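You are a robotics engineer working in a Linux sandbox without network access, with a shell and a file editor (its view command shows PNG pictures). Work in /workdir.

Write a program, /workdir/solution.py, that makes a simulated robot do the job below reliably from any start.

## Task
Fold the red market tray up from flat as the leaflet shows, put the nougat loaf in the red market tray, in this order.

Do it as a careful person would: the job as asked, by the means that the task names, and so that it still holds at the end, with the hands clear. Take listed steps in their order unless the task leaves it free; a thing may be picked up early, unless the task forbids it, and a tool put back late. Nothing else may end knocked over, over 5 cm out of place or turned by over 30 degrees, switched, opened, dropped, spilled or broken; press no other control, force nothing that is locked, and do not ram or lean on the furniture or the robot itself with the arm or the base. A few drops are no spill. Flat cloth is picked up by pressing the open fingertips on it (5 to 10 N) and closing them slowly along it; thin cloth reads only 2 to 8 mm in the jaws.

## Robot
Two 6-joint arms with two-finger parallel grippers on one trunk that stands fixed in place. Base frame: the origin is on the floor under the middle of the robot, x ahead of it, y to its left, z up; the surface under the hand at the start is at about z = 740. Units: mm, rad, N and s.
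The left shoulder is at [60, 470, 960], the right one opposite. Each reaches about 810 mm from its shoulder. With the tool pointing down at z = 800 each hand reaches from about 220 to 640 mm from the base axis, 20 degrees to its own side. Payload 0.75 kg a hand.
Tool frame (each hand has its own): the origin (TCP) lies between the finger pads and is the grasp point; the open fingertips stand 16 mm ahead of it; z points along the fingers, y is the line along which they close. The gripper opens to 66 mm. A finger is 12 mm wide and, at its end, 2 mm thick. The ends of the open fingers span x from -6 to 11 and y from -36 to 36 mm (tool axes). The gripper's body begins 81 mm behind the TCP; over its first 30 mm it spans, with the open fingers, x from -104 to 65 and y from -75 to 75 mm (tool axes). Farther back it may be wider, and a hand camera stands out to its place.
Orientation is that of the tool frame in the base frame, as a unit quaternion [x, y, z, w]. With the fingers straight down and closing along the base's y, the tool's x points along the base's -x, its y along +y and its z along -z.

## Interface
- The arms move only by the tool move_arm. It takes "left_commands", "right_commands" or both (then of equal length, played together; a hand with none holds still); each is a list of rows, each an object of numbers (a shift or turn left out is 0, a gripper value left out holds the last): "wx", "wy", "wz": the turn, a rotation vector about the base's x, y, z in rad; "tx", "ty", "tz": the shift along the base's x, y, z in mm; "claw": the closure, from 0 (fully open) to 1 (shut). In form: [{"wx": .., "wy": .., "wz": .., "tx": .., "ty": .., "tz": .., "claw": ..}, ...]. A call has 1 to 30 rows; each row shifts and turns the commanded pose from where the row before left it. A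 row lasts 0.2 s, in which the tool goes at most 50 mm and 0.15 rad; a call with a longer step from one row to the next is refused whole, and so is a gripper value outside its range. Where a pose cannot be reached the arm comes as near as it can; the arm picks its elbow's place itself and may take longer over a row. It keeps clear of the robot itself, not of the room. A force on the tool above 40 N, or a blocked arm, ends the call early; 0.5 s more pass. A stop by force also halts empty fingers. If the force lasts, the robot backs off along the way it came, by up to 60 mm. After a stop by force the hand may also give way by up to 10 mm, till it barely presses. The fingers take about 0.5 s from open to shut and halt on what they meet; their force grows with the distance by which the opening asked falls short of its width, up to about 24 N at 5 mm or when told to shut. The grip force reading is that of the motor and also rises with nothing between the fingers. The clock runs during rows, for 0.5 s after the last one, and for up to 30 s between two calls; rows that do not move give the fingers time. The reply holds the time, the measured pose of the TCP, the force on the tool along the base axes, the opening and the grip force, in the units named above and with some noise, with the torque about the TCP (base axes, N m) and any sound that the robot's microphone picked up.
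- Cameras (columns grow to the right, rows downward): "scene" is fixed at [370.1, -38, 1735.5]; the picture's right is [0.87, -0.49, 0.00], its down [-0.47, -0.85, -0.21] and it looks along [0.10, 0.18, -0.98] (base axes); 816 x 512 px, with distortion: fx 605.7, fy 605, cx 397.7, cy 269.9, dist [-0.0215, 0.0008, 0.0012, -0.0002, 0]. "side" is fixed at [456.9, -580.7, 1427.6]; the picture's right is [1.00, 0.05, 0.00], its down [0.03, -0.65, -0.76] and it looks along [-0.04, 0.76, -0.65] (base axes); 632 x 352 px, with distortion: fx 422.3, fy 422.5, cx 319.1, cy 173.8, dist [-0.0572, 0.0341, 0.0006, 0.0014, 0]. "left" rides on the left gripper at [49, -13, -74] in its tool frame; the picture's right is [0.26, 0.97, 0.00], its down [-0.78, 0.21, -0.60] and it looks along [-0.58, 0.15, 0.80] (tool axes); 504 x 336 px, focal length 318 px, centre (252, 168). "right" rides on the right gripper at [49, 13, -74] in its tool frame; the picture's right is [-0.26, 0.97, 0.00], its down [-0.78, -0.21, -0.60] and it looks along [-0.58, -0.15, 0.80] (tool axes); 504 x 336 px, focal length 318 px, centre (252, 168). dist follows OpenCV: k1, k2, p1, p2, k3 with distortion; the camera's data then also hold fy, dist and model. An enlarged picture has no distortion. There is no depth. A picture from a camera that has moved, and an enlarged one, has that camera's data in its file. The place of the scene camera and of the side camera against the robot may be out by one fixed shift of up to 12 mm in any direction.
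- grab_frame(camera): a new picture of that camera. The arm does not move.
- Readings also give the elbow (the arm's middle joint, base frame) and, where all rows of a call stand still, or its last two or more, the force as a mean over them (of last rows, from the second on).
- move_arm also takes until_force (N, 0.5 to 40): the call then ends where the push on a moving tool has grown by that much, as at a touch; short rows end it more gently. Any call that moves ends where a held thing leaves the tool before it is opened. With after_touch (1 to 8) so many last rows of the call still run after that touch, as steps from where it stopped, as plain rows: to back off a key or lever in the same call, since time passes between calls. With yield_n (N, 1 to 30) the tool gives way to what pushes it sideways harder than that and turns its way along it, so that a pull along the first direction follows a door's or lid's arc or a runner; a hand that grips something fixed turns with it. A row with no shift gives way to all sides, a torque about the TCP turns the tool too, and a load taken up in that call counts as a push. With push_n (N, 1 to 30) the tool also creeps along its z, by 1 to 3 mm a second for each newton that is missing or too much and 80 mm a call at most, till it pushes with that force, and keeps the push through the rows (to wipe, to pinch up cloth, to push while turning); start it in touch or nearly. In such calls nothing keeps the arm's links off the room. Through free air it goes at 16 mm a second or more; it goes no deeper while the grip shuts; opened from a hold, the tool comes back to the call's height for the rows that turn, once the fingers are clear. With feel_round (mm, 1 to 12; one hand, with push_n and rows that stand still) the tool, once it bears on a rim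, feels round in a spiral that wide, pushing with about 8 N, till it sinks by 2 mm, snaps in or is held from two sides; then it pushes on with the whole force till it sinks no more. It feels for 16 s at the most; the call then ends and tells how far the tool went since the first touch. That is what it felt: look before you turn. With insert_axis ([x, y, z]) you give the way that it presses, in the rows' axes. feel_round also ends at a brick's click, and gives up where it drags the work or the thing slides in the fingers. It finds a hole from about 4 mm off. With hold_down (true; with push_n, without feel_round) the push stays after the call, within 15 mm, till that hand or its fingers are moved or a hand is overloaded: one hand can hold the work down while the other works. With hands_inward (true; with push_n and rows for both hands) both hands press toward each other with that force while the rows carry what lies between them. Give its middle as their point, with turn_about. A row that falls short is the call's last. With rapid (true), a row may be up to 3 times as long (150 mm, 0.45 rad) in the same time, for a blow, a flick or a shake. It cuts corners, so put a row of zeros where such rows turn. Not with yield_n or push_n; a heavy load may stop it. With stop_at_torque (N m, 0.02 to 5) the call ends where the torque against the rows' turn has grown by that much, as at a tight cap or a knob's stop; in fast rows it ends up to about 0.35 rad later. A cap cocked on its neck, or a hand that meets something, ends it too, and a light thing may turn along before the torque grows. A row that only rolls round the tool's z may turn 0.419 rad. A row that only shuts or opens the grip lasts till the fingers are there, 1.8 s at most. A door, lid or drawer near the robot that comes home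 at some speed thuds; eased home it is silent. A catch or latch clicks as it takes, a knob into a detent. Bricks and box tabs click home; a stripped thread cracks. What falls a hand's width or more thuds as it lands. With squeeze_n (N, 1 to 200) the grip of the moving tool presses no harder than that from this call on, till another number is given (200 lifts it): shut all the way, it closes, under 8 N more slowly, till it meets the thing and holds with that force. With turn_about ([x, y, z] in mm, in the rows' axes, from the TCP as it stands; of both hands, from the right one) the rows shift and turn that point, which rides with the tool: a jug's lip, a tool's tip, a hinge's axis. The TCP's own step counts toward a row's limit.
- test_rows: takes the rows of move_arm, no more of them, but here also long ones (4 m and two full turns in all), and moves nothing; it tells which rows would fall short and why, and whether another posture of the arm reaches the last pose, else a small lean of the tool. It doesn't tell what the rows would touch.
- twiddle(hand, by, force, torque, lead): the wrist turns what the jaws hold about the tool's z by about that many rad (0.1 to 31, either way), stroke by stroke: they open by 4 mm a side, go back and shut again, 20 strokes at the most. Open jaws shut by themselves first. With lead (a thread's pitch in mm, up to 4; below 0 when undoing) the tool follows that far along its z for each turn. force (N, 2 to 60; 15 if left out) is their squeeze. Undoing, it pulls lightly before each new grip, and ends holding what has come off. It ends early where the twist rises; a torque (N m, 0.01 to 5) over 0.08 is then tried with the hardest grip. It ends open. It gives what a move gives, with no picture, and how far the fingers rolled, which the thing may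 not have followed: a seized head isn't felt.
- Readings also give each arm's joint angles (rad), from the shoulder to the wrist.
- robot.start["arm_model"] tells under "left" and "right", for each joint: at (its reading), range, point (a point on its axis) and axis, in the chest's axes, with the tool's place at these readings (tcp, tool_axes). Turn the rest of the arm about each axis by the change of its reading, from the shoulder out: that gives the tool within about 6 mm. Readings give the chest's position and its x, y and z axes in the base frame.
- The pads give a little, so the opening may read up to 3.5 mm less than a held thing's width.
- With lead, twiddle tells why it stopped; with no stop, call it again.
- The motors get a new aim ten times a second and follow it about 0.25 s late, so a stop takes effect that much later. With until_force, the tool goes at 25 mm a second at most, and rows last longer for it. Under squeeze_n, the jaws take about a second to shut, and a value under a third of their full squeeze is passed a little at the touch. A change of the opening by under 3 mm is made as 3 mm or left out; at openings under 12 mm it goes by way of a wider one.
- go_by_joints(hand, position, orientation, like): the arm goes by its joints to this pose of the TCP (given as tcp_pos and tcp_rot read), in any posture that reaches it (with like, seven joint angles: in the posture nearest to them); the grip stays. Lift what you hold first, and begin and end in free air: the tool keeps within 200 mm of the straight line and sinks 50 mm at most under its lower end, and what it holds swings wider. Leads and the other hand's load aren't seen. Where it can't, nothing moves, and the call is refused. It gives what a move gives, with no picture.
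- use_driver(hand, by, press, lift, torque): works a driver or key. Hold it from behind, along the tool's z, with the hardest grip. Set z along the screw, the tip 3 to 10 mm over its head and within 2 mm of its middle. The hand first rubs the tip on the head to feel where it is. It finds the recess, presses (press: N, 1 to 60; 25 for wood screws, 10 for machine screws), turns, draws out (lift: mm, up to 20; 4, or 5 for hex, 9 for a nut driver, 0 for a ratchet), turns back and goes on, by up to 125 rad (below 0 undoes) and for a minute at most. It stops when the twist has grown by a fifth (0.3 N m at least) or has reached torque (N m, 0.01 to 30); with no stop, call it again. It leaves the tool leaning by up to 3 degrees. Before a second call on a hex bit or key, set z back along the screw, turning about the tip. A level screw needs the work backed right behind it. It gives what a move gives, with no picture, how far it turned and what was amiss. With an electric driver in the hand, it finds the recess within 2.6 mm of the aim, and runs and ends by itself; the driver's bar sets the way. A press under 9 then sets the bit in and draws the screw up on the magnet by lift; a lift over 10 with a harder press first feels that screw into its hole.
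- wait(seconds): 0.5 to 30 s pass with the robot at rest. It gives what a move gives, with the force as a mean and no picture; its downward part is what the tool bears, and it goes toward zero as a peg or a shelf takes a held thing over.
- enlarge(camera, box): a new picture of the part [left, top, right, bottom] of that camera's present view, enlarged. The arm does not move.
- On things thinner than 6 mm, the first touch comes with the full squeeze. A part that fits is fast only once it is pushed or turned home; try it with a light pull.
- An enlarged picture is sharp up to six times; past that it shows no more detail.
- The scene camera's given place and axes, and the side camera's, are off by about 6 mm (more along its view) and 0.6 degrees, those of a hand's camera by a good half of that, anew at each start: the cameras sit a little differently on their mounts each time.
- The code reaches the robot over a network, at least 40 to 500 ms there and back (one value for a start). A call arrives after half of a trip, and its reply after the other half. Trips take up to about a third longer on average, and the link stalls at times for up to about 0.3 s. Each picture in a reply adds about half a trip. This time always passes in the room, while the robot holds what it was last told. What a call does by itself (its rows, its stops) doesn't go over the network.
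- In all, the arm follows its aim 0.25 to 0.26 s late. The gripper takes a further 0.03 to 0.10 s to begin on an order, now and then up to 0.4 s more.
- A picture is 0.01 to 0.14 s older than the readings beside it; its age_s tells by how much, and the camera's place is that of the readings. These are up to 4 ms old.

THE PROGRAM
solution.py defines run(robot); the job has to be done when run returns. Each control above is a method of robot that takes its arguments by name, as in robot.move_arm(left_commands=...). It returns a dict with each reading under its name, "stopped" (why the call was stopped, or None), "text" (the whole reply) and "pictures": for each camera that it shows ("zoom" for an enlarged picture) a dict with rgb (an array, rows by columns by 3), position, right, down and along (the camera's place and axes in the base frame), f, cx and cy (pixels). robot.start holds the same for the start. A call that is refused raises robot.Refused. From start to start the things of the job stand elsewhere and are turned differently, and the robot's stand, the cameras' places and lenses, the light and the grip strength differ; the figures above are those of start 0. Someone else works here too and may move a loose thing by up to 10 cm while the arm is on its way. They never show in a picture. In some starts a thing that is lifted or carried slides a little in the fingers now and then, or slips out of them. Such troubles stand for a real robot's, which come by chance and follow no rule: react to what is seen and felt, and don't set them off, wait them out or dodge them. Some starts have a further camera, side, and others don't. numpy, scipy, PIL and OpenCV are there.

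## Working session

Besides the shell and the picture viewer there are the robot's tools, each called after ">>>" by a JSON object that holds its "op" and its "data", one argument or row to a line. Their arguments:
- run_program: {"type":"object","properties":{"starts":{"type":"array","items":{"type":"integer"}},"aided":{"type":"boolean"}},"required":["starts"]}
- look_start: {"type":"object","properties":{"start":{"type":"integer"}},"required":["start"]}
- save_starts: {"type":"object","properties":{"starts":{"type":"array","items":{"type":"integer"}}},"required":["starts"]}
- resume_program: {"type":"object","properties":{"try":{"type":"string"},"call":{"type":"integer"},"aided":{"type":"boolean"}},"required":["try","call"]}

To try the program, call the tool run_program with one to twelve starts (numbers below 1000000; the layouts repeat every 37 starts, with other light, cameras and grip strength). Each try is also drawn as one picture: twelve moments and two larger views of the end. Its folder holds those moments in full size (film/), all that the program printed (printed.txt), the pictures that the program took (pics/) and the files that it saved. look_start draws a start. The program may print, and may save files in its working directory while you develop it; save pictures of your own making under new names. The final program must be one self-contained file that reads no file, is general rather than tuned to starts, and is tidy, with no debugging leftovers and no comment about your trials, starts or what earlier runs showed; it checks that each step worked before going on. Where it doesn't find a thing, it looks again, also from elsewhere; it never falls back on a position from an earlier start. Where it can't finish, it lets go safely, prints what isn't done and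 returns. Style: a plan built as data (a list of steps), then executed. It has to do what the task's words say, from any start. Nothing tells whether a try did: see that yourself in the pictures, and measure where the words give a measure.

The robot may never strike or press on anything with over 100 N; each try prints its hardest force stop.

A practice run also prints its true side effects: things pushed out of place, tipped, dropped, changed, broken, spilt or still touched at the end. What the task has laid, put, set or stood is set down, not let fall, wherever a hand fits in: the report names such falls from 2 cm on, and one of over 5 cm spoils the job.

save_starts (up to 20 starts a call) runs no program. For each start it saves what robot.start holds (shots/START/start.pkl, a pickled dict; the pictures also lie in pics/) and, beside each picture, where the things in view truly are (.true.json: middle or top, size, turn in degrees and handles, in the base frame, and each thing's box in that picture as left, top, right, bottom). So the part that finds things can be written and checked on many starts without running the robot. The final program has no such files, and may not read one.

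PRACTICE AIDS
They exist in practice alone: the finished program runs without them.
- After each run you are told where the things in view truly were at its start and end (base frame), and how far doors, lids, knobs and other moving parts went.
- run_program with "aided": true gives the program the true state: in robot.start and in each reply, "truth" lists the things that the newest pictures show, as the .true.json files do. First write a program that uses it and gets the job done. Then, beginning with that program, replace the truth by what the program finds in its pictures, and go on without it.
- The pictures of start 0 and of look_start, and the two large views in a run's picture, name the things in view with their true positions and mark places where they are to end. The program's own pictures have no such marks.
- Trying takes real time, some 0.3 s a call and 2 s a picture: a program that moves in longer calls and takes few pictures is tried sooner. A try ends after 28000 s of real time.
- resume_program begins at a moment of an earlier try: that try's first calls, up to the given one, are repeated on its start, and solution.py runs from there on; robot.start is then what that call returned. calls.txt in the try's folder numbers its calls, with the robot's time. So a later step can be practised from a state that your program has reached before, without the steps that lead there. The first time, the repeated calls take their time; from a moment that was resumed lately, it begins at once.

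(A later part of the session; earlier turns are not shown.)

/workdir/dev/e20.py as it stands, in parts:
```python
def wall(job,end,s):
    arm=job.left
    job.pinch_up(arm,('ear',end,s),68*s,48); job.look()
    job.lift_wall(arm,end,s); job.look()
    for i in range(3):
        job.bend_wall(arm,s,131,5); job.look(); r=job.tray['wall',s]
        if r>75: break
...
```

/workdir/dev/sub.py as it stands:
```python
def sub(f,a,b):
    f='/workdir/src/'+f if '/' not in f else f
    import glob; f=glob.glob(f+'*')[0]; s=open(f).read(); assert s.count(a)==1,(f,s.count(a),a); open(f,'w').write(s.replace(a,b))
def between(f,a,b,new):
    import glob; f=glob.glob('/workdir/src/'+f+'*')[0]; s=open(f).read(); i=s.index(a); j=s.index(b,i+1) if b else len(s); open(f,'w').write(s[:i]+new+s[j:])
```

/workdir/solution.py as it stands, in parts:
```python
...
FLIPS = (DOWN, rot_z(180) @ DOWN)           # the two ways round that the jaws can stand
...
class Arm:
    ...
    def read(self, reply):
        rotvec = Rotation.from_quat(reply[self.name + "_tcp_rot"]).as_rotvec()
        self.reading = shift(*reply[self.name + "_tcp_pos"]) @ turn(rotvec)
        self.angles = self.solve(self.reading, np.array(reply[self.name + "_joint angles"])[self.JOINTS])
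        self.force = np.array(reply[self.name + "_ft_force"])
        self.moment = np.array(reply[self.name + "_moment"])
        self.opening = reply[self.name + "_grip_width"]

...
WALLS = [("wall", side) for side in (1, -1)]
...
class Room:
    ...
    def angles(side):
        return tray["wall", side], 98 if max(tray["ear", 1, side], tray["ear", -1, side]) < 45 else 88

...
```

```bash
cd /workdir && cat src/c_room.py src/d_plans.py
```

```text
# ---------------------------------------------------------------- the room

PLATFORM_FRONT, PLATFORM_TOP, PLATFORM_UNDERSIDE = 190.0, 835.0, 772.0      # of the robot's own platform
FINISHED_TRAY = 2 * vec(HALF_LENGTH, HALF_WIDTH, HEIGHT / 2) + CARD
LOAF = vec(144, 54, 34)
LOAF_CORNERS = LOAF * [(0.5, 0.5, 1), (-0.5, 0.5, 1), (-0.5, -0.5, 1), (0.5, -0.5, 1)]
LOAF_GROUND = np.arange(250, 720, 6), np.arange(-480, 250, 6), np.arange(0, 180, 5)         # where it may lie
LOAF_CONTRAST = 0.13
LOAF_SQUEEZE = 6.2
LEAFLET_HALF_WIDTH, LEAFLET_HEIGHT, LEAFLET_LEAN = 210.0, 265.0, 30.0
# The two dark red drawings on the leaflet: to the right of and up from the middle of its foot.
DRAWINGS = ([(50, 33), (188, 33), (188, 113), (50, 113)],
            [(-3, 31), (37, 54), (38, 82), (-54, 124), (-96, 103), (-95, 76)])


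class Room:
    """What the hands and the tray have to keep clear of. Places are (x, y, yaw)."""

    def __init__(self):
        self.near_edge = PLATFORM_FRONT
        self.leaflet = None         # the middle of its foot; its x points to the back
        self.loaf = None
        self.tray = None            # only while it is finished and the loaf is being moved

    def clearance(self, points):
        """About how far each point is from the nearest obstacle."""
        flat = np.float32(points).reshape(-1, 3).T

        def seen_from(place):
            pose = np.float32(inverse(on_table(place)))
            return pose[:3, :3] @ flat + pose[:3, 3:]

        gaps = np.maximum(flat[0] - PLATFORM_FRONT, np.maximum(flat[2] - PLATFORM_TOP, PLATFORM_UNDERSIDE - flat[2]))
        if self.leaflet is not None:
            back, along, up = seen_from(self.leaflet)
            beside = np.maximum(np.abs(along) - LEAFLET_HALF_WIDTH, up - LEAFLET_HEIGHT)
            gaps = np.minimum(gaps, np.maximum(up * sin(LEAFLET_LEAN) - back * cos(LEAFLET_LEAN), beside))
        for place, (length, width, height) in ((self.loaf, LOAF), (self.tray, FINISHED_TRAY)):
            if place is not None:
                x, y, up = np.abs(seen_from(place))
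                gaps = np.minimum(gaps, np.maximum(np.maximum(x - length / 2, y - width / 2), up - height))
        return gaps.reshape(points.shape[:-1])


def edge_pairs(corners, gap, count):
    """For each edge of an anticlockwise polygon, points just inside it and just outside it."""
    corners = np.array(corners, float)
    edges = np.roll(corners, -1, axis=0) - corners
    outward = edges[:, ::-1] * (1, -1) / np.linalg.norm(edges, axis=1)[:, None]
    points = corners[:, None] + edges[:, None] * np.linspace(0.1, 0.9, count)[:, None]
    return np.array([points - gap * outward[:, None], points + gap * outward[:, None]])


def best_place(view, image, pairs, score, axes):
    """Of a grid of places, the one at which the image steps down best across a thing's edges."""
    places = grid(*axes).reshape(-1, 3)
    scores = []
    for some in np.array_split(places, len(places) // 5000 + 1):
        pixels = view.project(carry(on_table(some), pairs.reshape(-1, 3))).astype(np.float32)
        values = cv2.remap(image, pixels, None, cv2.INTER_LINEAR, borderValue=np.nan)
        scores.append(score(*np.moveaxis(values.reshape(-1, *pairs.shape[:-1]), 1, 0)))
    scores = np.concatenate(scores)
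    return places[scores.argmax()], scores.max()


def mean_seen(values, axis):
    """The mean of the values that lie within the picture."""
    return np.nansum(values, axis) / np.maximum(np.isfinite(values).sum(axis), 1)


def around(place, span, step):
    return [np.arange(-span, span + step / 2, step) + value for value in place]


def find_leaflet(view, tray):
    """The leaflet's place, by its two dark drawings, and how well they show (up to 1)."""
    blank = cv2.dilate(tray.silhouette(view.project, view.card.shape), np.ones((7, 7)))
    image = cv2.blur(np.float32(view.card & (blank == 0)), (3, 3))

    def pairs(gap):
        right, up = np.moveaxis(np.concatenate([edge_pairs(corners, gap, 3) for corners in DRAWINGS], axis=1), -1, 0)
        return np.stack([up * sin(LEAFLET_LEAN), -right, up * cos(LEAFLET_LEAN)], axis=-1)

    def score(inside, outside):
        return np.nan_to_num(inside - outside).mean(axis=(1, 2))

    axes = np.arange(400, 900, 10), np.arange(-250, 550, 10), np.arange(-30, 31, 6)
    place, quality = best_place(view, image, pairs(9), score, axes)
    return best_place(view, image, pairs(2.5), score, around(place, 9, 1))[0], quality


def find_near_edge(view):
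    """The table's edge on the robot's side: where the picture turns dark going towards the robot."""
    xs = np.arange(400, PLATFORM_FRONT, -4)
    pixels = view.project(grid(xs, np.arange(-200, 400, 10), [TABLE])[:, :, 0])
    dark = view.sample(np.float32((view.light < 0.55) & (view.rgb[..., 0] < 0.7 * view.table)), pixels)
    shares = np.nansum(dark, axis=1) / np.maximum(np.isfinite(dark).sum(axis=1), 1)
    beyond = np.flatnonzero(np.convolve(shares > 0.6, np.ones(4), "valid") == 4)
    return float(xs[beyond[0]]) if len(beyond) else PLATFORM_FRONT


def find_loaf(view, axes, share=0.7):
    """The loaf's place on a grid, by its pale top, and the contrast of its edges; such a share of them must show."""
    image = cv2.GaussianBlur(np.minimum(view.rgb[..., 0], 1.15 * view.rgb[..., 1]) / view.table, (3, 3), 0.6)

    def pairs(gap):
        flat = edge_pairs(LOAF_CORNERS[:, :2], gap, 5)
        return np.concatenate([flat, np.full(flat.shape[:-1] + (1,), LOAF[2])], axis=-1)

    def score(inside, outside):
        steps = np.minimum(np.fmin.reduce(inside, axis=(1, 2), keepdims=True) - outside, 0.25)
        seen = np.isfinite(steps)
        weakest = np.where(seen.any(axis=2), mean_seen(steps, 2), 1).min(axis=1)
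        return (mean_seen(steps, (1, 2)) + weakest) / 2 * (seen.mean(axis=(1, 2)) >= share)

    def sharpness(inside, outside):
        return mean_seen(np.minimum(inside - outside, 0.25), (1, 2))

    place, contrast = best_place(view, image, pairs(6), score, axes)
    place = best_place(view, image, pairs(3), sharpness, around(place, 6, 1))[0]
    return best_place(view, image, pairs(1.5), sharpness, around(place, 2, 0.5))[0], contrast


# ---------------------------------------------------------------- ways to move the hands

# One way to do a thing: what the skill needs to know, the telling poses of the fingertips and
# states of the tray by which it is rated, and what counts against it beyond these.
Option = namedtuple("Option", "choice poses trays handicap", defaults=((), 0.0))
Bite = namedtuple("Bite", "opening entry touch shut out")

RUN_UP = 40.0           # the fingers go straight in from this far back
WALL_LIMIT = 131.0      # as far as the creases round the floor go
EAR_TUCK = 148.0        # from where an ear springs back to square


def springs_back_to(angle):
    """Where a crease comes to rest after it has been folded to an angle."""
    return 0.66 * (angle - 14)


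def run_up(pose):
    return pose @ shift(0, 0, -RUN_UP)


def on_panel(crease, angle, out, pitch, flip):
    """Fingertips so far out from a crease, with the jaws parallel to its panel folded to the angle."""
    return crease @ rot_x(90 - angle) @ shift(0, 0, out) @ rot_y(pitch) @ flip


def bite_of(crease, rest, angle, pitch, flip, least=8):
    """How to grip a flap that rests at one angle with jaws that stand at a steeper one.

    The lower finger goes in clear of the flap's edge, moves up to it and stays there while the
    jaws shut; the fingertips then hold the flap so far out from its crease."""
    gap, slope = HEIGHT * sin(angle - rest), np.tan(np.radians(angle - rest))
    lowest = 1 + 8 * sin(abs(pitch))

    def out_for(lower_finger):
        return max((lowest - lower_finger * cos(angle)) / sin(angle), least + lowest)

    def tips(lower_finger, opening):
        return (crease @ rot_x(90 - angle) @ shift(0, lower_finger + opening / 2, out_for(lower_finger))
                @ rot_y(pitch) @ flip)

    depth = HEIGHT * cos(angle - rest) - out_for(-gap)
    opening = depth * slope + 22
    return Bite(opening, tips(-gap - 10, opening), tips(-gap - 1, opening), tips(-gap - 1, depth * slope + 4),
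                HEIGHT - depth / cos(angle - rest) + 1)


def edged(tray, across, turned=0.0):
    """The tray, turned and moved along its own y."""
    return tray.moved([*carry(tray.pose @ rot_z(turned), vec(0, across, 0))[:2], tray.place[2] + turned])


def pinch_options(tray, ear):
    """One fingertip on the card beside the ear's crease, the other at the ear's edge."""
    level = tray.crease(ear, 68 * ear[2]) @ shift(0, OPEN / 2 - 53, -1)
    for flip in FLIPS:
        yield Option((level, flip), [level @ flip, level @ rot_x(-45) @ flip], [tray])


def lift_options(tray, ear):
    """Grip an ear that stands up a little, turn the blank by it if that helps, and raise its wall."""
    _, end, side = ear
    angle, shares = np.clip(tray[ear] + 26, 50, 75), np.r_[0, np.linspace(0, 1, 13), 0.8, 0.58]
    for turned, away in product((0, -35, 35), (0, 45)):
        trays = [edged(tray, away * side * share * (i < 14), turned * (i > 0)).folded({("wall", side): 64 * share})
                 for i, share in enumerate(shares)]
        creases = [state.crease(ear, 70 * side) for state in trays]
        for flip, pitch in product(FLIPS, side * end * vec(5, 15, 25, 35)):
            bite = bite_of(creases[0], tray[ear], angle, pitch, flip)
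            path = [on_panel(crease, angle - 5 * share, bite.out, pitch, flip)
                    for crease, share in zip(creases, shares)]
            yield Option((bite, path, trays[-1].place), [run_up(bite.entry), bite.entry, *path[1:14:4]],
                         [tray, trays[1], trays[13]], abs(turned) / 250 + away / 900)


def bend_options(tray, wall):
    """Grip a long wall that stands up a little and fold it as far as it goes."""
    rest = tray[wall]
    angle = max(rest, np.clip(rest + 27, 55, 75))
    angles = np.r_[np.linspace(angle, WALL_LIMIT, 12), springs_back_to(WALL_LIMIT) + 5]
    facing = tray["wall", -wall[1]] > 45        # the gripper's rail then has to pass over the other wall
    for away, along in product((0, 45), (0, 55, -55)):
        trays = [edged(tray, away * wall[1] * min(1, i / 9)).folded({wall: a}) for i, a in enumerate(angles)]
        creases = [state.crease(wall, along) for state in trays]
        for flip, pitch in product(FLIPS, (0, 10, -10) if facing else (0, 25, -25)):
            bite = bite_of(creases[0], rest, angle, pitch, flip, 24 if facing or rest > 45 else 14)
            path = [on_panel(crease, a, bite.out, pitch, flip) for crease, a in zip(creases, angles)]
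            yield Option((bite, path, trays[-1].place), [run_up(bite.entry), bite.entry, path[5], path[8], path[11]],
                         [tray, trays[-1]], away / 900 + abs(along) / 1000 + facing * abs(pitch) / 100)


def hold_options(tray, end):
    """Grip the near wall, leaning away from the end that is worked on."""
    wall = "wall", 1
    crease = tray.crease(wall, -45 * end)
    for pitch in (25, 35):
        grips = [on_panel(crease, angle, 22, pitch * end, FLIPS[end < 0]) for angle in (max(tray[wall], 84), 91)]
        yield Option(grips, [run_up(grips[0]), *grips], [tray])


def tuck_options(tray, ear):
    """Grip an ear of a standing wall from above and turn it in."""
    _, end, side = ear
    wall = "wall", side
    states = [(tray[wall], tray[ear]), *((86, a) for a in np.linspace(tray[ear], EAR_TUCK, 18)),
              (82, springs_back_to(EAR_TUCK) + 4)]
    creases = [tray.folded({wall: angle}).crease(ear, 70 * side) for angle, _ in states]
    for flip in FLIPS:
        path = [on_panel(crease, angle, 33, 90 * side * end, flip) for crease, (_, angle) in zip(creases, states)]
        yield Option(path, [run_up(path[0]), *path[::3]], [tray])


def behind(crease, angle, out, slope, opening, flip):
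    """One fingertip on the back of a panel that is folded to the angle; the fingers stand at that slope."""
    return Way(crease @ rot_x(90 - angle) @ shift(0, -1, out) @ rot_x(angle - slope) @ shift(0, opening / 2, 0) @ flip,
               opening=opening)


def crease_options(tray, end):
    """Scoop an end up, clamp the inner wall and the narrow top as one, fold them up and then push them right over."""
    outer, top, inner = flap(end)
    flat = tray.folded({outer: 0, top: 0, inner: 0})
    for flip in FLIPS:
        scoop = [behind(flat.crease(outer), angle, out, 48, opening, flip)
                 for angle, out, opening in ((1.5, 85, 32), (47, 78, 32), (47, 70, 16), (47, HEIGHT - 1, 16))]
        fold = [on_panel(flat.folded({outer: raised}).crease(top), folded, -1, 0, flip)
                for raised, folded in ((47, 0), (42, 15), (35, 35), (20, 70), (10, 90), (7, 65))]
        push = [behind(flat.crease(top), angle, out, slope, 22, flip)
                for angle, out, slope in ((55, 12, 70), (58, 38, 65), (85, 35, 80), (110, 31, 95), (130, 27, 105),
                                          (145, 24, 110), (156, 22, 110), (125, 28, 100), (88, 36, 88))]
        yield Option((scoop, fold, push), [run_up(scoop[0].pose), scoop[0].pose, *fold[:5:2], push[6].pose], [tray])


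def roll_options(tray, end):
    """Push the outer wall up with one finger, then roll the inner wall over and down with the other."""
    outer, inner = ("outer", end), ("inner", end)
    upright = tray.folded({outer: 90, ("top", end): 90})
    for flip in FLIPS:
        ways = [behind(tray.crease(outer), angle, 38, 45, OPEN, flip)
                for angle in (np.clip(tray[outer] - 14, 3, 25), 40, 60, 70, 80, 90)]
        for angle, out, slope in ((69, 26, 45), (95, 26, 55), (115, 28, 68),
                                  (135, 30, 82), (150, 33, 90), (163, 36, 90)):
            touch = upright.crease(inner) @ rot_x(180 - angle) @ shift(0, -1, out)
            opening = (carry(inverse(tray.crease(outer)), touch[:3, 3])[1] + 1.5) / sin(slope)
            ways.append(Way(touch @ rot_x(angle + 90 - slope) @ shift(0, -opening / 2, 0) @ flip, opening=opening))
        shut = tray.crease(outer) @ shift(0, 2, 3) @ flip
        yield Option((ways, shut), [run_up(ways[0].pose), *(way.pose for way in ways[::3]), shut], [tray])


def square_options(tray, wall):
    """Grip a long wall of the closed tray and set it upright."""
    for flip, pitch in product(FLIPS, (0, 25, -25)):
        poses = [on_panel(tray.crease(wall), angle, 22, pitch, flip) for angle in (tray[wall], 93)]
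        yield Option(poses, [run_up(poses[0]), *poses])


def top_options(tray, end):
    """Both fingertips on the narrow top of a closed end."""
    for flip in FLIPS:
        pose = tray.pose @ shift((HALF_LENGTH - 2.5) * end, 0, FINISHED_TRAY[2]) @ flip
        yield Option(pose, [pose])


def route_to(start, goal):
    """Closely spaced places on the straight way from one place to another."""
    change = np.subtract(goal, start)
    return np.linspace(start, goal, int(max(np.linalg.norm(change[:2]) / 15, abs(change[2]) / 6)) + 2)


def along_route(grips, route):
    """Options for taking a thing along a route by one of these grips, which are given in its frame."""
    for grip in grips:
        path = on_table(route) @ grip
        yield Option(path, [run_up(path[0]), *path[::len(path) // 5 + 1], path[-1]])


def floor_grips():
    """Open fingertips on the middle of the tray's floor."""
    return [shift(0, 0, 1 + 7 * sin(lean)) @ rot_z(heading) @ rot_y(-lean) @ DOWN
            for lean in (0, 15, 28) for heading in range(0, 360, 30)]


def wall_grips(tray):
    """Jaws on a long wall that stands up: as it leans, or bending it inwards as far as its ears allow."""
    def angles(side):
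        return tray["wall", side], 98 if max(tray["ear", 1, side], tray["ear", -1, side]) < 45 else 88

    return [inverse(tray.pose) @ on_panel(tray.crease(wall), angle, 22, pitch, flip)
            for wall in WALLS if tray[wall] > 60 for angle, pitch, flip in product(angles(wall[1]), (0, 22, -22), FLIPS)]


def loaf_grips():
    """Jaws on the long sides of the loaf, at its middle."""
    return [shift(0, 0, 5 + 7 * sin(abs(pitch))) @ rot_y(pitch) @ flip
            for pitch in (0, 15, -15, 28, -28, 38, -38) for flip in FLIPS]


def tipped(along, x, z, angle):
    """The loaf with its left end raised by the angle and its underside, so far along, at x and z."""
    return shift(x, 0, z) @ rot_y(-angle) @ shift(-along)


# A grip that leaves no dent bears only part of the loaf, so it is walked over the tray's right end:
# first it is leant on the wall by its left end, then it is seesawed in by its right end.
LOAF_WAITS, LOAF_LEANS = -192.0, -124.5     # its middle in the tray's frame, were it lying flat
LEFT_END_GRIP = shift(54, 0, 5) @ FLIPS[1]
RIGHT_END_GRIP = shift(-54, 0, 6) @ rot_y(-11) @ FLIPS[1]
SEESAW = np.array([tipped(*row) for row in (
    (44, -91.5, 49, 25), (44, -91.5, 49, 12), (38, -90, 49, 0), (8, -85, 49, -3), (4, -85, 49, -15), (-4, -85, 49, -28),
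    (-12, -85, 49, -34), (72, 10, 2, -31), (72, 40, 2, -27), (72, 62, 2, -22), (72, 66, 2, -12), (72, 71, 2, 0))])


def leaning_path(place, tray):
    """Poses of the loaf: its left end goes up, is drawn over the tray's wall and comes down on it."""
    goal = [*carry(tray.pose, vec(LOAF_LEANS, 0, 0))[:2], tray.place[2]]
    stages = [(place, 0), (place, 15), *((stop, 30) for stop in route_to(place, goal)), (goal, 24)]
    return np.array([on_table(stop) @ tipped(-LOAF[0] / 2, -LOAF[0] / 2, 0, angle) for stop, angle in stages])


def above_loaf(grip):
    """The grip, drawn back along the fingers till they are just clear of the loaf."""
    return grip @ shift(0, 0, (LOAF[2] + 16 - grip[2, 3]) / grip[2, 2])
```

```bash
cd /workdir && cat src/b_vision.py; cat dev/mk.py; cat dev/S
```

```text
# ---------------------------------------------------------------- pictures

def camera_pose(picture):
    axes = np.transpose([picture["right"], picture["down"], picture["along"]])
    return shift(*picture["position"]) @ turn(Rotation.from_matrix(axes).as_rotvec())


class View:
    """A picture without distortion, its camera, and what is card and what is table in it."""

    def __init__(self, picture, pose):
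        self.pose = pose
        self.focal = picture["f"]
        self.centre = vec(picture["cx"], picture["cy"]) - 0.5
        self.rgb = picture["rgb"].astype(np.float32)
        red, green, blue = np.moveaxis(self.rgb, 2, 0)
        self.redness = red - (green + blue) / 2
        reddish = self.redness > 0.35 * red + 8
        self.table = np.percentile(green[~reddish], 80)
        self.light = green / self.table
        grey = np.median(self.rgb[~reddish & (np.abs(self.light - 1) < 0.15)], axis=0)
        red, green, blue = np.moveaxis(cv2.blur(self.rgb, (3, 3)) / grey, 2, 0)
        self.card = reddish & (green - blue < 0.23 * (red - blue))         # the floor tiles are browner
        self.evidence = np.where(self.card, 1, -1.0 * (self.light > 0.55)).astype(np.float32)

    def project(self, points, pose=None):
        local = carry(inverse(self.pose if pose is None else pose), points)
        return self.centre + self.focal * local[..., :2] / np.maximum(local[..., 2:], 1)

    def sample(self, image, pixels):
        return map_coordinates(image, [pixels[..., 1], pixels[..., 0]], order=1, cval=np.nan)


# ---------------------------------------------------------------- the tray

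# The tray's frame lies on the table under the middle of the floor, x along the tray.
CARD = 2.0                          # thickness
HALF_LENGTH, HALF_WIDTH = 90.5, 52.0
HEIGHT = 47.0
EAR_CREASE, TOP_CREASE, INNER_CREASE, FLAP_END = 88.5, 137.5, 142.0, 188.1

Panel = namedtuple("Panel", "parent crease outward corners")


def blank_panels():
    """The panels of the flat blank. Ends are numbered by the sign of x, sides by that of y."""
    def mirrored(half):
        return [(x, y) for x, y in half] + [(x, -y) for x, y in reversed(half)]

    panels = {"floor": Panel(None, None, None, np.array(mirrored([(-90.5, 52), (90.5, 52)])))}
    for side in (1, -1):
        corners = np.array([(-88.7, 52), (88.7, 52), (88.7, 99.1), (-88.7, 99.1)]) * (1, side)
        panels["wall", side] = Panel("floor", vec(0, side * HALF_WIDTH, 1), vec(0, side, 0), corners)
        for end in (1, -1):
            corners = np.array([(88.5, 54), (133.4, 54), (136.4, 57), (136.4, 81.5), (111, 96), (88.5, 97.5)])
            panels["ear", end, side] = Panel(("wall", side), vec(end * EAR_CREASE, 0, 1), vec(end, 0, 0),
                                             corners * (end, side))
    for end in (1, -1):
        parent = "floor"
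        for name, half in (("outer", [(HALF_LENGTH, 53), (138.5, 53)]),
                           ("top", [(TOP_CREASE, 50), (INNER_CREASE, 49.8)]),
                           ("inner", [(INNER_CREASE, 49.8), (FLAP_END, 46.8)])):
            panels[name, end] = Panel(parent, vec(end * half[0][0], 0, 1), vec(end, 0, 0),
                                      np.array(mirrored(half)) * (end, 1))
            parent = name, end
    return panels


def flap(end):
    """The three creases of the flap that is rolled up into an end wall."""
    return [(name, end) for name in ("outer", "top", "inner")]


def ears_at(end):
    return [("ear", end, side) for side in (1, -1)]


def rim_samples(corners, spacing=4.0):
    """Points along the edges of a panel, on its two faces, and the direction of the edge."""
    points, directions = [], []
    for a, b in zip(corners, np.roll(corners, -1, axis=0)):
        length = np.linalg.norm(b - a)
        for t in np.arange(3, length - 2, spacing) / length:
            x, y = a + (b - a) * t
            if not (abs(x) > FLAP_END - 0.1 and 15 < abs(y) < 40):      # the tabs stand out here
                points.append([(x, y, 0.1), (x, y, CARD - 0.1)])
                directions.append((*(b - a) / length, 0))
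    return np.array(points), np.array(directions)


PANELS = blank_panels()
CREASES = [name for name in PANELS if name != "floor"]
WALLS = [("wall", side) for side in (1, -1)]
RIMS = {name: rim_samples(panel.corners) for name, panel in PANELS.items()}


class Tray:
    """Where the tray is and how far each crease is folded: x, y, yaw and the crease angles."""

    def __init__(self, values):
        self.values = np.array(values, float)

    def __getitem__(self, crease):
        return self.values[3 + CREASES.index(crease)]

    def __setitem__(self, crease, angle):
        self.values[3 + CREASES.index(crease)] = angle

    @property
    def place(self):
        return self.values[:3]

    @property
    def pose(self):
        return on_table(self.place)

    def moved(self, place):
        return Tray([*place, *self.values[3:]])

    def placed(self):
        """For each panel, the pose that takes its points from the flat blank to the base frame."""
        poses = {"floor": self.pose}
        for name, angle in zip(CREASES, self.values[3:]):
            parent, crease, outward, _ = PANELS[name]
            fold = turn(vec(outward[1], -outward[0], 0) * np.radians(angle))
            poses[name] = poses[parent] @ shift(*crease) @ fold @ shift(*-crease)
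        return poses

    def folded(self, angles):
        """The tray with some of its creases at other angles."""
        return Tray([*self.values[:3], *(angles.get(name, self[name]) for name in CREASES)])

    def crease(self, name, along=0.0):
        """A frame on a crease, so far along the tray's x or y: its y points to the parent panel."""
        parent, point, outward, _ = PANELS[name]
        point = point + along * np.abs(outward[[1, 0, 2]])
        return self.placed()[parent] @ shift(*point) @ rot_z(np.degrees(np.arctan2(outward[0], -outward[1])))

    def rim(self):
        poses = self.placed()
        return (np.concatenate([carry(poses[name], RIMS[name][0]) for name in PANELS]),
                np.concatenate([RIMS[name][1] @ poses[name][:3, :3].T for name in PANELS]))

    def silhouette(self, project, shape):
        mask = np.zeros(shape, np.uint8)
        for name, pose in self.placed().items():
            corners = [(x, y, z) for x, y in PANELS[name].corners for z in (0, CARD)]
            pixels = np.clip(project(carry(pose, corners)), -4000, 4000)
            cv2.fillConvexPoly(mask, cv2.convexHull(np.int32(pixels * 8)), 1, shift=3)
        return mask


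def match_outline(view, pose, tray, reach):
    """Pair points on the tray's outline with the card's edge, looked for within reach pixels."""
    points, directions = tray.rim()
    pixels = view.project(points, pose)
    along = view.project(points[:, 0] + directions, pose) - pixels[:, 0]
    normals = along[:, ::-1] * (1, -1) / (np.linalg.norm(along, axis=1)[:, None] + 1e-9)
    mask = tray.silhouette(lambda p: view.project(p, pose), view.card.shape).astype(np.float32)
    middle, half = pixels.mean(axis=1), np.abs(np.sum((pixels[:, 1] - pixels[:, 0]) * normals, axis=1)) / 2
    ahead, behind = (view.sample(mask, middle + normals * sign * (half + 3)[:, None]) for sign in (1, -1))
    normals *= np.where(ahead < 0.1, 1, -1)[:, None]
    index = np.flatnonzero((ahead < 0.1) & (behind > 0.9) | (behind < 0.1) & (ahead > 0.9))
    normals = normals[index]
    face = np.argmax(np.sum(pixels[index] * normals[:, None], axis=2), axis=1)
    pixels = pixels[index, face]

    steps = np.arange(-reach - 4, reach + 7)
    lines = pixels[:, None] + normals[:, None] * steps[:, None]
    redness, light = view.sample(view.redness, lines), view.sample(view.light, lines)
    card = view.sample(view.card.astype(np.float32), lines)
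    i = np.arange(3, len(steps) - 6)
    level = (redness[:, i - 3] + redness[:, i + 4]) / 2
    edge = ((redness[:, i] >= level) & (redness[:, i + 1] < level) & (card[:, i - 3] > 0.9)
            & (redness[:, i + 4] < 0.35 * redness[:, i - 3]) & (light[:, i + 5] > 0.55))
    offsets = np.where(edge, steps[i] + (redness[:, i] - level) / (redness[:, i] - redness[:, i + 1] + 1e-6), 1e3)
    offsets = offsets[np.arange(len(index)), np.abs(offsets).argmin(axis=1)]
    found = np.abs(offsets) <= reach
    return index[found], face[found], normals[found], (pixels + normals * offsets[:, None])[found]


Fit = namedtuple("Fit", "tray cameras covariance count")


def fit_outline(views, tray, doubt, camera_doubt, reaches):
    """Fit the tray's values, and a step of each camera, to the card's edges in the views.

    The doubts are the standard deviations of the first guess; 0 keeps a value as it is."""
    size = len(tray.values)
    doubt = np.r_[np.broadcast_to(doubt, size), np.tile(np.repeat(camera_doubt, 3), len(views))]
    free = np.flatnonzero(doubt)

    def unpack(x):
        change = np.zeros(len(doubt))
        change[free] = x * doubt[free]
        return Tray(tray.values + change[:size]), change[size:].reshape(-1, 6)

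    def misses(x):
        model, steps = unpack(x)
        points = model.rim()[0]
        return np.concatenate([
            np.sum((view.project(points[index, face], displaced(view.pose, step)) - edges) * normals, axis=1)
            for view, step, (index, face, normals, edges) in zip(views, steps, pairs)])

    x = np.zeros(len(free))
    for reach in reaches:
        model, steps = unpack(x)
        pairs = [match_outline(view, displaced(view.pose, step), model, reach) for view, step in zip(views, steps)]
        scale, miss = max(0.5, reach / 6), misses(x)
        jacobian = np.transpose([(misses(x + 1e-3 * unit) - miss) / 1e-3 for unit in np.eye(len(x))])
        for _ in range(4):
            weight = 0.25 / (scale ** 2 + miss ** 2)
            information = jacobian.T @ (jacobian * weight[:, None]) + np.eye(len(x))
            change = -np.linalg.solve(information, jacobian.T @ (weight * miss) + x)
            x, miss = x + change, miss + jacobian @ change
    covariance = np.zeros((len(doubt), len(doubt)))
    covariance[np.ix_(free, free)] = np.linalg.inv(information) * np.outer(doubt[free], doubt[free])
    return Fit(*unpack(x), covariance, int(np.sum(np.abs(miss) < 1)))


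def search_tray(views, tray, yaws, cell=4.0):
    """The tray, folded as it is, at the place where it covers the red in the views best; and how well (up to 1)."""
    xs, ys, half = np.arange(50, 850, cell), np.arange(-500, 650, cell), int(230 / cell)
    table = grid(xs, ys, [TABLE])[:, :, 0]
    evidence = {view: np.nan_to_num(view.sample(view.evidence, view.project(table))) for view in views}

    def cover(view, yaw):
        def shadow(points):
            """Where points appear on the table, in cells from the corner of the template."""
            eye = view.pose[:3, 3]
            cast = eye + (points - eye) * (TABLE - eye[2]) / (points[:, 2:] - eye[2])
            return (cast[:, :2] - tray.place[:2])[:, ::-1] / cell + half

        template = tray.moved([*tray.place[:2], yaw]).silhouette(shadow, (2 * half + 1,) * 2)
        return cv2.filter2D(evidence[view], -1, template / np.float32(template.sum()), borderType=cv2.BORDER_CONSTANT)

    scores = np.array([np.mean([cover(view, yaw) for view in views], axis=0) for yaw in yaws])
    k, i, j = np.unravel_index(scores.argmax(), scores.shape)
    return tray.moved([xs[i], ys[j], yaws[k]]), scores.max()


def read_tray(views, expected, before, creases):
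    """The tray as the views show it.

    These creases have been worked on: they may be as expected, as they were before, or in between."""
    doubt = np.r_[6, 6, 3, [15 if name in creases else 2 for name in CREASES]]
    changed = any(abs(expected[name] - before[name]) > 15 for name in creases)
    found = []
    for share in (0, 0.5, 1) if changed else (0,):
        guess = expected.folded({name: expected[name] + share * (before[name] - expected[name]) for name in creases})
        guess, _ = search_tray(views, guess, guess.place[2] + np.arange(-40, 41, 4))
        tray = fit_outline(views, guess, doubt, (1, 0.002), (16, 12, 8, 5, 3, 3)).tray
        cover = sum(view.evidence[tray.silhouette(view.project, view.card.shape) > 0].sum() for view in views)
        found.append((cover * (1 - 0.004 * share), tray))
    return max(found, key=lambda entry: entry[0])[1]


# ---------------------------------------------------------------- calibration

Sight = namedtuple("Sight", "arm angles camera weight")


def sight_of(arm, view, blank):
    """The pose of a hand's camera against the flat blank, or None where too little of it shows."""
    fit = fit_outline([view], blank, 0, (15, 0.07), (60, 45, 30, 20, 12, 8, 5, 3, 3))
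    if fit.count < 50:
        return None
    floor = np.diag(vec(0.2, 0.2, 0.2, 0.001, 0.001, 0.001) ** 2)
    weight = np.linalg.cholesky(np.linalg.inv(fit.covariance[-6:, -6:] / 4 + floor)).T
    return Sight(arm, arm.angles, inverse(blank.pose) @ displaced(view.pose, fit.cameras[0]),
                 weight @ np.kron(np.eye(2), blank.pose[:3, :3]))


def calibrate(arms, blank, sights):
    """Fit the arms' joint zeros and camera mounts to sights of the blank; gives its place and the misfit."""
    doubt = np.r_[np.tile(np.r_[np.radians(vec(1, 1, 1, 2, 2, 2)), 5, 5, 5, [0.007] * 3], len(arms)), 15, 15, 2]

    def unpack(x):
        changes, slip = np.split(x * doubt, [-3])
        return ({arm: (change[:6], displaced(arm.mount, change[6:]))
                 for arm, change in zip(arms, changes.reshape(-1, 12))}, blank.place + slip)

    def misses(x):
        hands, place = unpack(x)
        to_blank, found = inverse(on_table(place)), [x]
        for arm, angles, camera, weight in sights:
            zero, mount = hands[arm]
            found.append(weight @ difference(to_blank @ arm.forward(angles + zero)[0] @ mount, camera))
        return np.concatenate(found)

    result = least_squares(misses, np.zeros(len(doubt)), loss="soft_l1", f_scale=2.5, max_nfev=15)
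    hands, place = unpack(result.x)
    for arm in arms:
        arm.zero, arm.mount = hands[arm]
        arm.aim = arm.tool
    return place, np.sqrt(np.mean(result.fun[len(doubt):] ** 2))
"""mk.py 'code of run' [RUN STATE]"""
import sys,glob,pickle,zlib,base64,re,os,numpy as np
open('/workdir/solution.py','w').write('def run(robot): pass\n')
os.chdir('/workdir'); src=''.join(open(f).read() for f in sorted(glob.glob('src/[a-y]_*.py')))+open('dev/dbg.py').read(); st='STATE=None\n'
if len(sys.argv)>2:
    d=sorted(glob.glob('runs/'+sys.argv[2]+'/'+sys.argv[3]+'.state') or glob.glob('runs/'+sys.argv[2]+'*/'+sys.argv[3]+'.state'))[-1]; k=int(re.search(r'start(\d+)',d).group(1)); s0=pickle.load(open(f'shots/{k}/start.pkl','rb'))
    for c in s0['pictures'].values(): c['rgb']=c['rgb'].shape
    s=open(d).read(); st='inf=np.inf\nSTATE='+s+'\nSTART0='+repr(base64.b64encode(zlib.compress(pickle.dumps(s0))))+'\n'; print(d,eval(s,dict(inf=0,np=np))['calls'])
a=sys.argv[1]
body=open('dev/'+a+'.py').read() if os.path.exists('dev/'+a+'.py') else 'def run(robot):\n    global CHEAT\n    job=begin(robot); '+a+'\n'
out=src+st+body; compile(out,'s','exec'); open('solution.py','w').write(out)
#!/usr/bin/env python3
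"""S RUN: one compact story per start"""
import sys,glob,re
for d in sorted(glob.glob('/workdir/runs/'+sys.argv[1]+'*/')):
    out=[]; L=open(d+'log.txt').read().split('\n')
    for l in L:
        if l.startswith('#### STEP'): out.append('\n  [%s]'%l.split()[2] if int(l.split()[2]) in(0,2,4,8) else '[%s]'%l.split()[2])
        elif l.startswith(' * to'): out.append('to(%s)'%','.join(re.findall(r'-?\d+',l)))
        elif l.startswith(' * '):
            w=l.split(); s=float(w[-1])
            if w[1] not in('hold','move_tray') or s>1: out.append(w[1].split('_')[0]+('!%.2f'%s if s>1 else ''))
        elif 'TEXT' in l:
            t=l.split(None,2)[2]
            if 'click' in t: out.append('C%d'%t.count('click'))
            elif 'left the tool' not in t: out.append('<%s %s>'%(l.split()[1],t[:int(sys.argv[2]) if len(sys.argv)>2 else 40]))
        elif l.startswith('   off'):
            bad=[x for x in re.findall(r'[ewo][+-]+\d+',l) if int(re.sub(r'\D','',x))>9]; p=[abs(float(x)) for x in re.findall(r'-?\d+\.\d*',l.split(']')[0])]
            if bad or max(p[:2])>5 or p[2]>2: out.append('{off %s %s}'%(p if max(p[:2])>5 or p[2]>2 else '',' '.join(bad)))
        elif 'Traceback' in l or 'Error' in l or l.startswith('Failed'): out.append(l[:80])
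        elif 'LEAFLET' in l: out.append(l[l.index('LEAFLET'):][:45])
        elif ' tilt' in l and '|' in l and int(re.search(r'tilt(\d+)',l).group(1))>19: out.append('TILT')
    print(d.split('/')[-2],' '.join(out))
```

```bash
cd /workdir && python3 - <<'E'
exec(open('dev/sub.py').read())
sub('d_','''            for wall in WALLS if tray[wall] > 60 for angle, pitch, flip in product(angles(wall[1]), (0, 22, -22), FLIPS)]''','''            for wall in WALLS if tray[wall] > 60
            for angle, pitch, flip in product(angles(wall[1]), (0, 22, -22), FLIPS)]''')
E
python3 dev/mk.py 'play(job)' && wc solution.py && cat dev/dbg.py | head -150
```

```text
 1749  9771 85492 solution.py
import time,pickle,inspect,traceback
np.set_printoptions(precision=1, suppress=True, linewidth=200)
LOG=open('log.txt','w'); T0=time.time(); CHEAT=False
def log(*a): print(*a,file=LOG,flush=True)
def truth(job): return {t['name'].replace('red market tray','').strip():t for t in job.rig.reply.get('truth',[])}
def true_tray(job):
    T=truth(job)
    if '' not in T: return None
    t=T['']; y=job.tray.values[2]; y=y+wrap(t['yaw']-y,180); tr=Tray([*np.array([*t['centre'][:2],y])+getattr(job,'off',0)]+[0]*12); fl=1 if abs(wrap(y-t['yaw']))<90 else -1
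    for k in CREASES: tr[k]=np.nan
    for n,x in T.items():
        if 'now' not in x: continue
        e=fl*(1 if 'right' in n else -1); s=fl*(-1 if 'front' in n else 1)
        k=('ear',e,s) if 'ear' in n else ('outer',e) if 'outer' in n else ('top',e) if 'top' in n else ('inner',e) if 'inner' in n else ('wall',s)
        tr[k]=x['now']
    return tr
def nm(k): return k[0][0]+''.join('+-'[i<0] for i in k[1:])
def st(tr): return '@%.0f,%.0f/%.0f '%tuple(tr.values[:3])+' '.join('%s=%.0f'%(nm(k),tr[k]) for k in CREASES if abs(tr[k])>1.5)
def change(job):
    tr=true_tray(job)
    if tr is None: return ''
    old=getattr(job,'_old',Tray([0]*15)); out=[]
    if np.abs(tr.place-old.place).max()>1.5: out.append('@%.0f,%.0f/%.0f'%tuple(tr.place)); old.values[:3]=tr.place
    for k in CREASES:
        if abs(tr[k]-old[k])>1.5: out.append('%s=%.0f'%(nm(k),tr[k])); old[k]=tr[k]
    lo=truth(job).get('nougat loaf')
    if lo:
        p=np.array([*lo['centre'],lo['yaw']])
        if np.abs(p-getattr(job,'_lo',p*0)).max()>1.5: out.append('loaf%.0f,%.0f,%.0f/%.0f'%tuple(p)+' t%d'%lo['tilt']); job._lo=p
    lf=truth(job).get('leaflet')
    if lf:
        p=np.array([*lf['centre'],lf['yaw']]); job._lf=getattr(job,'_lf',p)
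        if np.abs(p-job._lf).max()>1.5: out.append('LEAFLET MOVED %s'%(p-job._lf)); job._lf=p
    job._old=old; tl=truth(job)['']['tilt']
    return ' '.join(out)+(' tilt%d'%tl if tl else '')
def side(job,rad=130,cam='side'):
    if cam not in job.rig.robot.start['pictures']: return
    c=job.rig.robot.start['pictures'][cam]; x,y,z=carry(inverse(camera_pose(c)),job.tray.pose[:3,3]+[0,0,30]); H,W=c['rgb'].shape[:2]; hh=min(rad*c['f']/z,H/2); hw=hh*W/H
    u=np.clip(c['cx']+c['f']*x/z,hw,W-hw); v=np.clip(c['cy']+c['f']*y/z,hh,H-hh); job.rig.take(job.rig.robot.enlarge(camera=cam,box=[int(u-hw),int(v-hh),int(u+hw),int(v+hh)]))
def save(job,name):
    L=lambda v:None if v is None else np.asarray(v).tolist()
    s=dict(arms={a.name:{k:getattr(a,k).tolist() for k in('zero','slack','mount','command','aim')} for a in job.rig.arms.values()},scene=job.rig.scene_error.tolist(),tray=job.tray.values.tolist(),calls=job.rig.robot.n,clicks=job.rig.clicks,
           room={k:L(v) for k,v in vars(job.room).items()},job={k:v for k,v in vars(job).items() if k in KEEP})
    open(name+'.state','w').write(repr(s)); log('## saved',name,'call',job.rig.robot.n,'real %.0f'%(time.time()-T0),'sim %.0f'%job.rig.robot.t)
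KEEP=('misfit','rolled','off','extra')
class Count:
    def __init__(s,r,n=0,start=None): s.r=r; s.n=n; s.t=0; s.start=start or r.start; s.Refused=r.Refused
    def __getattr__(s,k):
        def f(**kw):
            s.n+=1; r=getattr(s.r,k)(**kw); s.t=r.get('time',s.t)
            for l in r['text'].split('\n'):
                if l.strip() and not l.startswith(('time','left_','right_','chest','truth','stops so far','left joints allow','right joints allow')) and (k in('move_arm','wait') or 'heard' in l): log('   TEXT',s.n,l[:150])
            return r
        return f
_move=Rig.move
_take=Rig.take
def _t(s,r): s.reply=r; return _take(s,r)
Rig.take=_t; Rig.reply={}
def _logged(s,paths,*a,**k):
    ok=_move(s,paths,*a,**k); job=s.job
    names=[f.function for f in inspect.stack(0)[1:5] if f.function not in('<lambda>','carry_out','run')]
    I=inverse(job.tray.pose); out=''
    for arm in paths:
        e=difference(I@arm.tips,I@arm.aim@shift(*TIP))
        out+=' %s e%s r%s F%s w%.1f'%(arm.name[0],e[:3].round().astype(int).tolist(),np.degrees(e[3:]).round().astype(int).tolist(),(I[:3,:3]@arm.force).round().astype(int).tolist(),arm.opening)
    log('  ',s.robot.n,'<'.join(names[:2]),out.replace(', ',','),'|',change(job))
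    return ok
Rig.move=_logged
_read=read_tray
def read_tray(views,expected,before,creases):
    job=JOB; tr=_read(views,expected,before,creases); t=true_tray(job)
    pickle.dump(dict(views=[(v.rgb.astype('u1'),v.pose,v.focal,v.centre) for v in views],expected=expected.values,before=before.values,creases=creases,truth=None if t is None else t.values),open('look%03d.pkl'%job.rig.robot.n,'wb'))
    log('LOOK',job.rig.robot.n,st(tr))
    if t is not None:
        d=Tray(np.nan_to_num(tr.values-t.values)); log('   off',d.place,' '.join('%s%+.0f'%(nm(k),d[k]) for k in CREASES if abs(d[k])>3))
        if CHEAT: tr=Tray(np.where(np.isnan(t.values),tr.values,t.values))
    return tr
class Dev(Job):
    def easiest(s,arm,options):
        o=list(options); r=s.rate(arm,o,np.eye(4)[None])[:,0]; i=np.maximum(r,.75).argmin(); who=inspect.stack(0)[1].function
        if who!='watch' or r[i]>1: log(' *',who,arm.name,'option',i,'strain %.2f'%(r[i]-o[i].handicap))
        return o[i].choice
    def move_tray(s,goal): log(' * to',goal); super().move_tray(goal)
    def survey(s):
        super().survey(); t=true_tray(s); log('SURVEY',st(s.tray),t and s.tray.place-t.place,vars(s.room),'misfit',s.misfit); s.loafoff()
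    off=[0,0,0]
    def sights_of_blank(s,arm): r=super().sights_of_blank(arm); log('SIGHTS',arm.name,len(r)); return r
    def loafoff(s):
        t=truth(s).get('nougat loaf')
        if t and s.room.loaf is not None: d=s.room.loaf-[*t['centre'][:2],t['yaw']]; d[2]=wrap(d[2],180); log('LOAF',s.room.loaf,'off',d,'z',t['centre'][2],'tilt',t['tilt'])
    def roll_end(s,end,grip,upright): s.extra=[grip.tolist(),upright.tolist()]; save(s,'roll%d'%s.rig.robot.n); super().roll_end(end,grip,upright)
    def locate_loaf(s): super().locate_loaf(); s.loafoff()
    def reach_for_loaf(s,place,grips): r=super().reach_for_loaf(place,grips); log('SEEN',r,'expected',place); return r
def begin(robot):
    global JOB
    if STATE is None: job=Dev(Count(robot))
    else:
        import base64,zlib
        s0=pickle.loads(zlib.decompress(base64.b64decode(START0)))
        for c in s0['pictures'].values(): c['rgb']=np.zeros(c['rgb'],'u1')
        job=Dev(Count(robot,STATE['calls'],s0))
        for a in job.rig.arms.values():
            for k,v in STATE['arms'][a.name].items(): setattr(a,k,np.array(v))
        for k,v in STATE['room'].items(): setattr(job.room,k,np.array(v) if isinstance(v,list) else v)
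        vars(job).update(STATE['job'])
        job.rig.scene_error=np.array(STATE['scene']); job.tray=Tray(STATE['tray']); job.seen=job.tray.folded({}); job.rig.take(robot.start); job.rig.clicks=STATE.get('clicks',0)
    job.rig.job=JOB=job
    return job
def play(job,first=0,last=99):
    for i,step in list(enumerate(PLAN))[first:last+1]:
        log('#### STEP',i,step.name)
        try: carry_out(job,step)
        except Exception: log(traceback.format_exc()[-900:]); save(job,'fail'); print('FAILED',step.name); return
        if i==0 and true_tray(job) is not None: job.off=(job.tray.place-true_tray(job).place).tolist()
        save(job,'s%d'%i)
    print('finished',st(job.tray))
```

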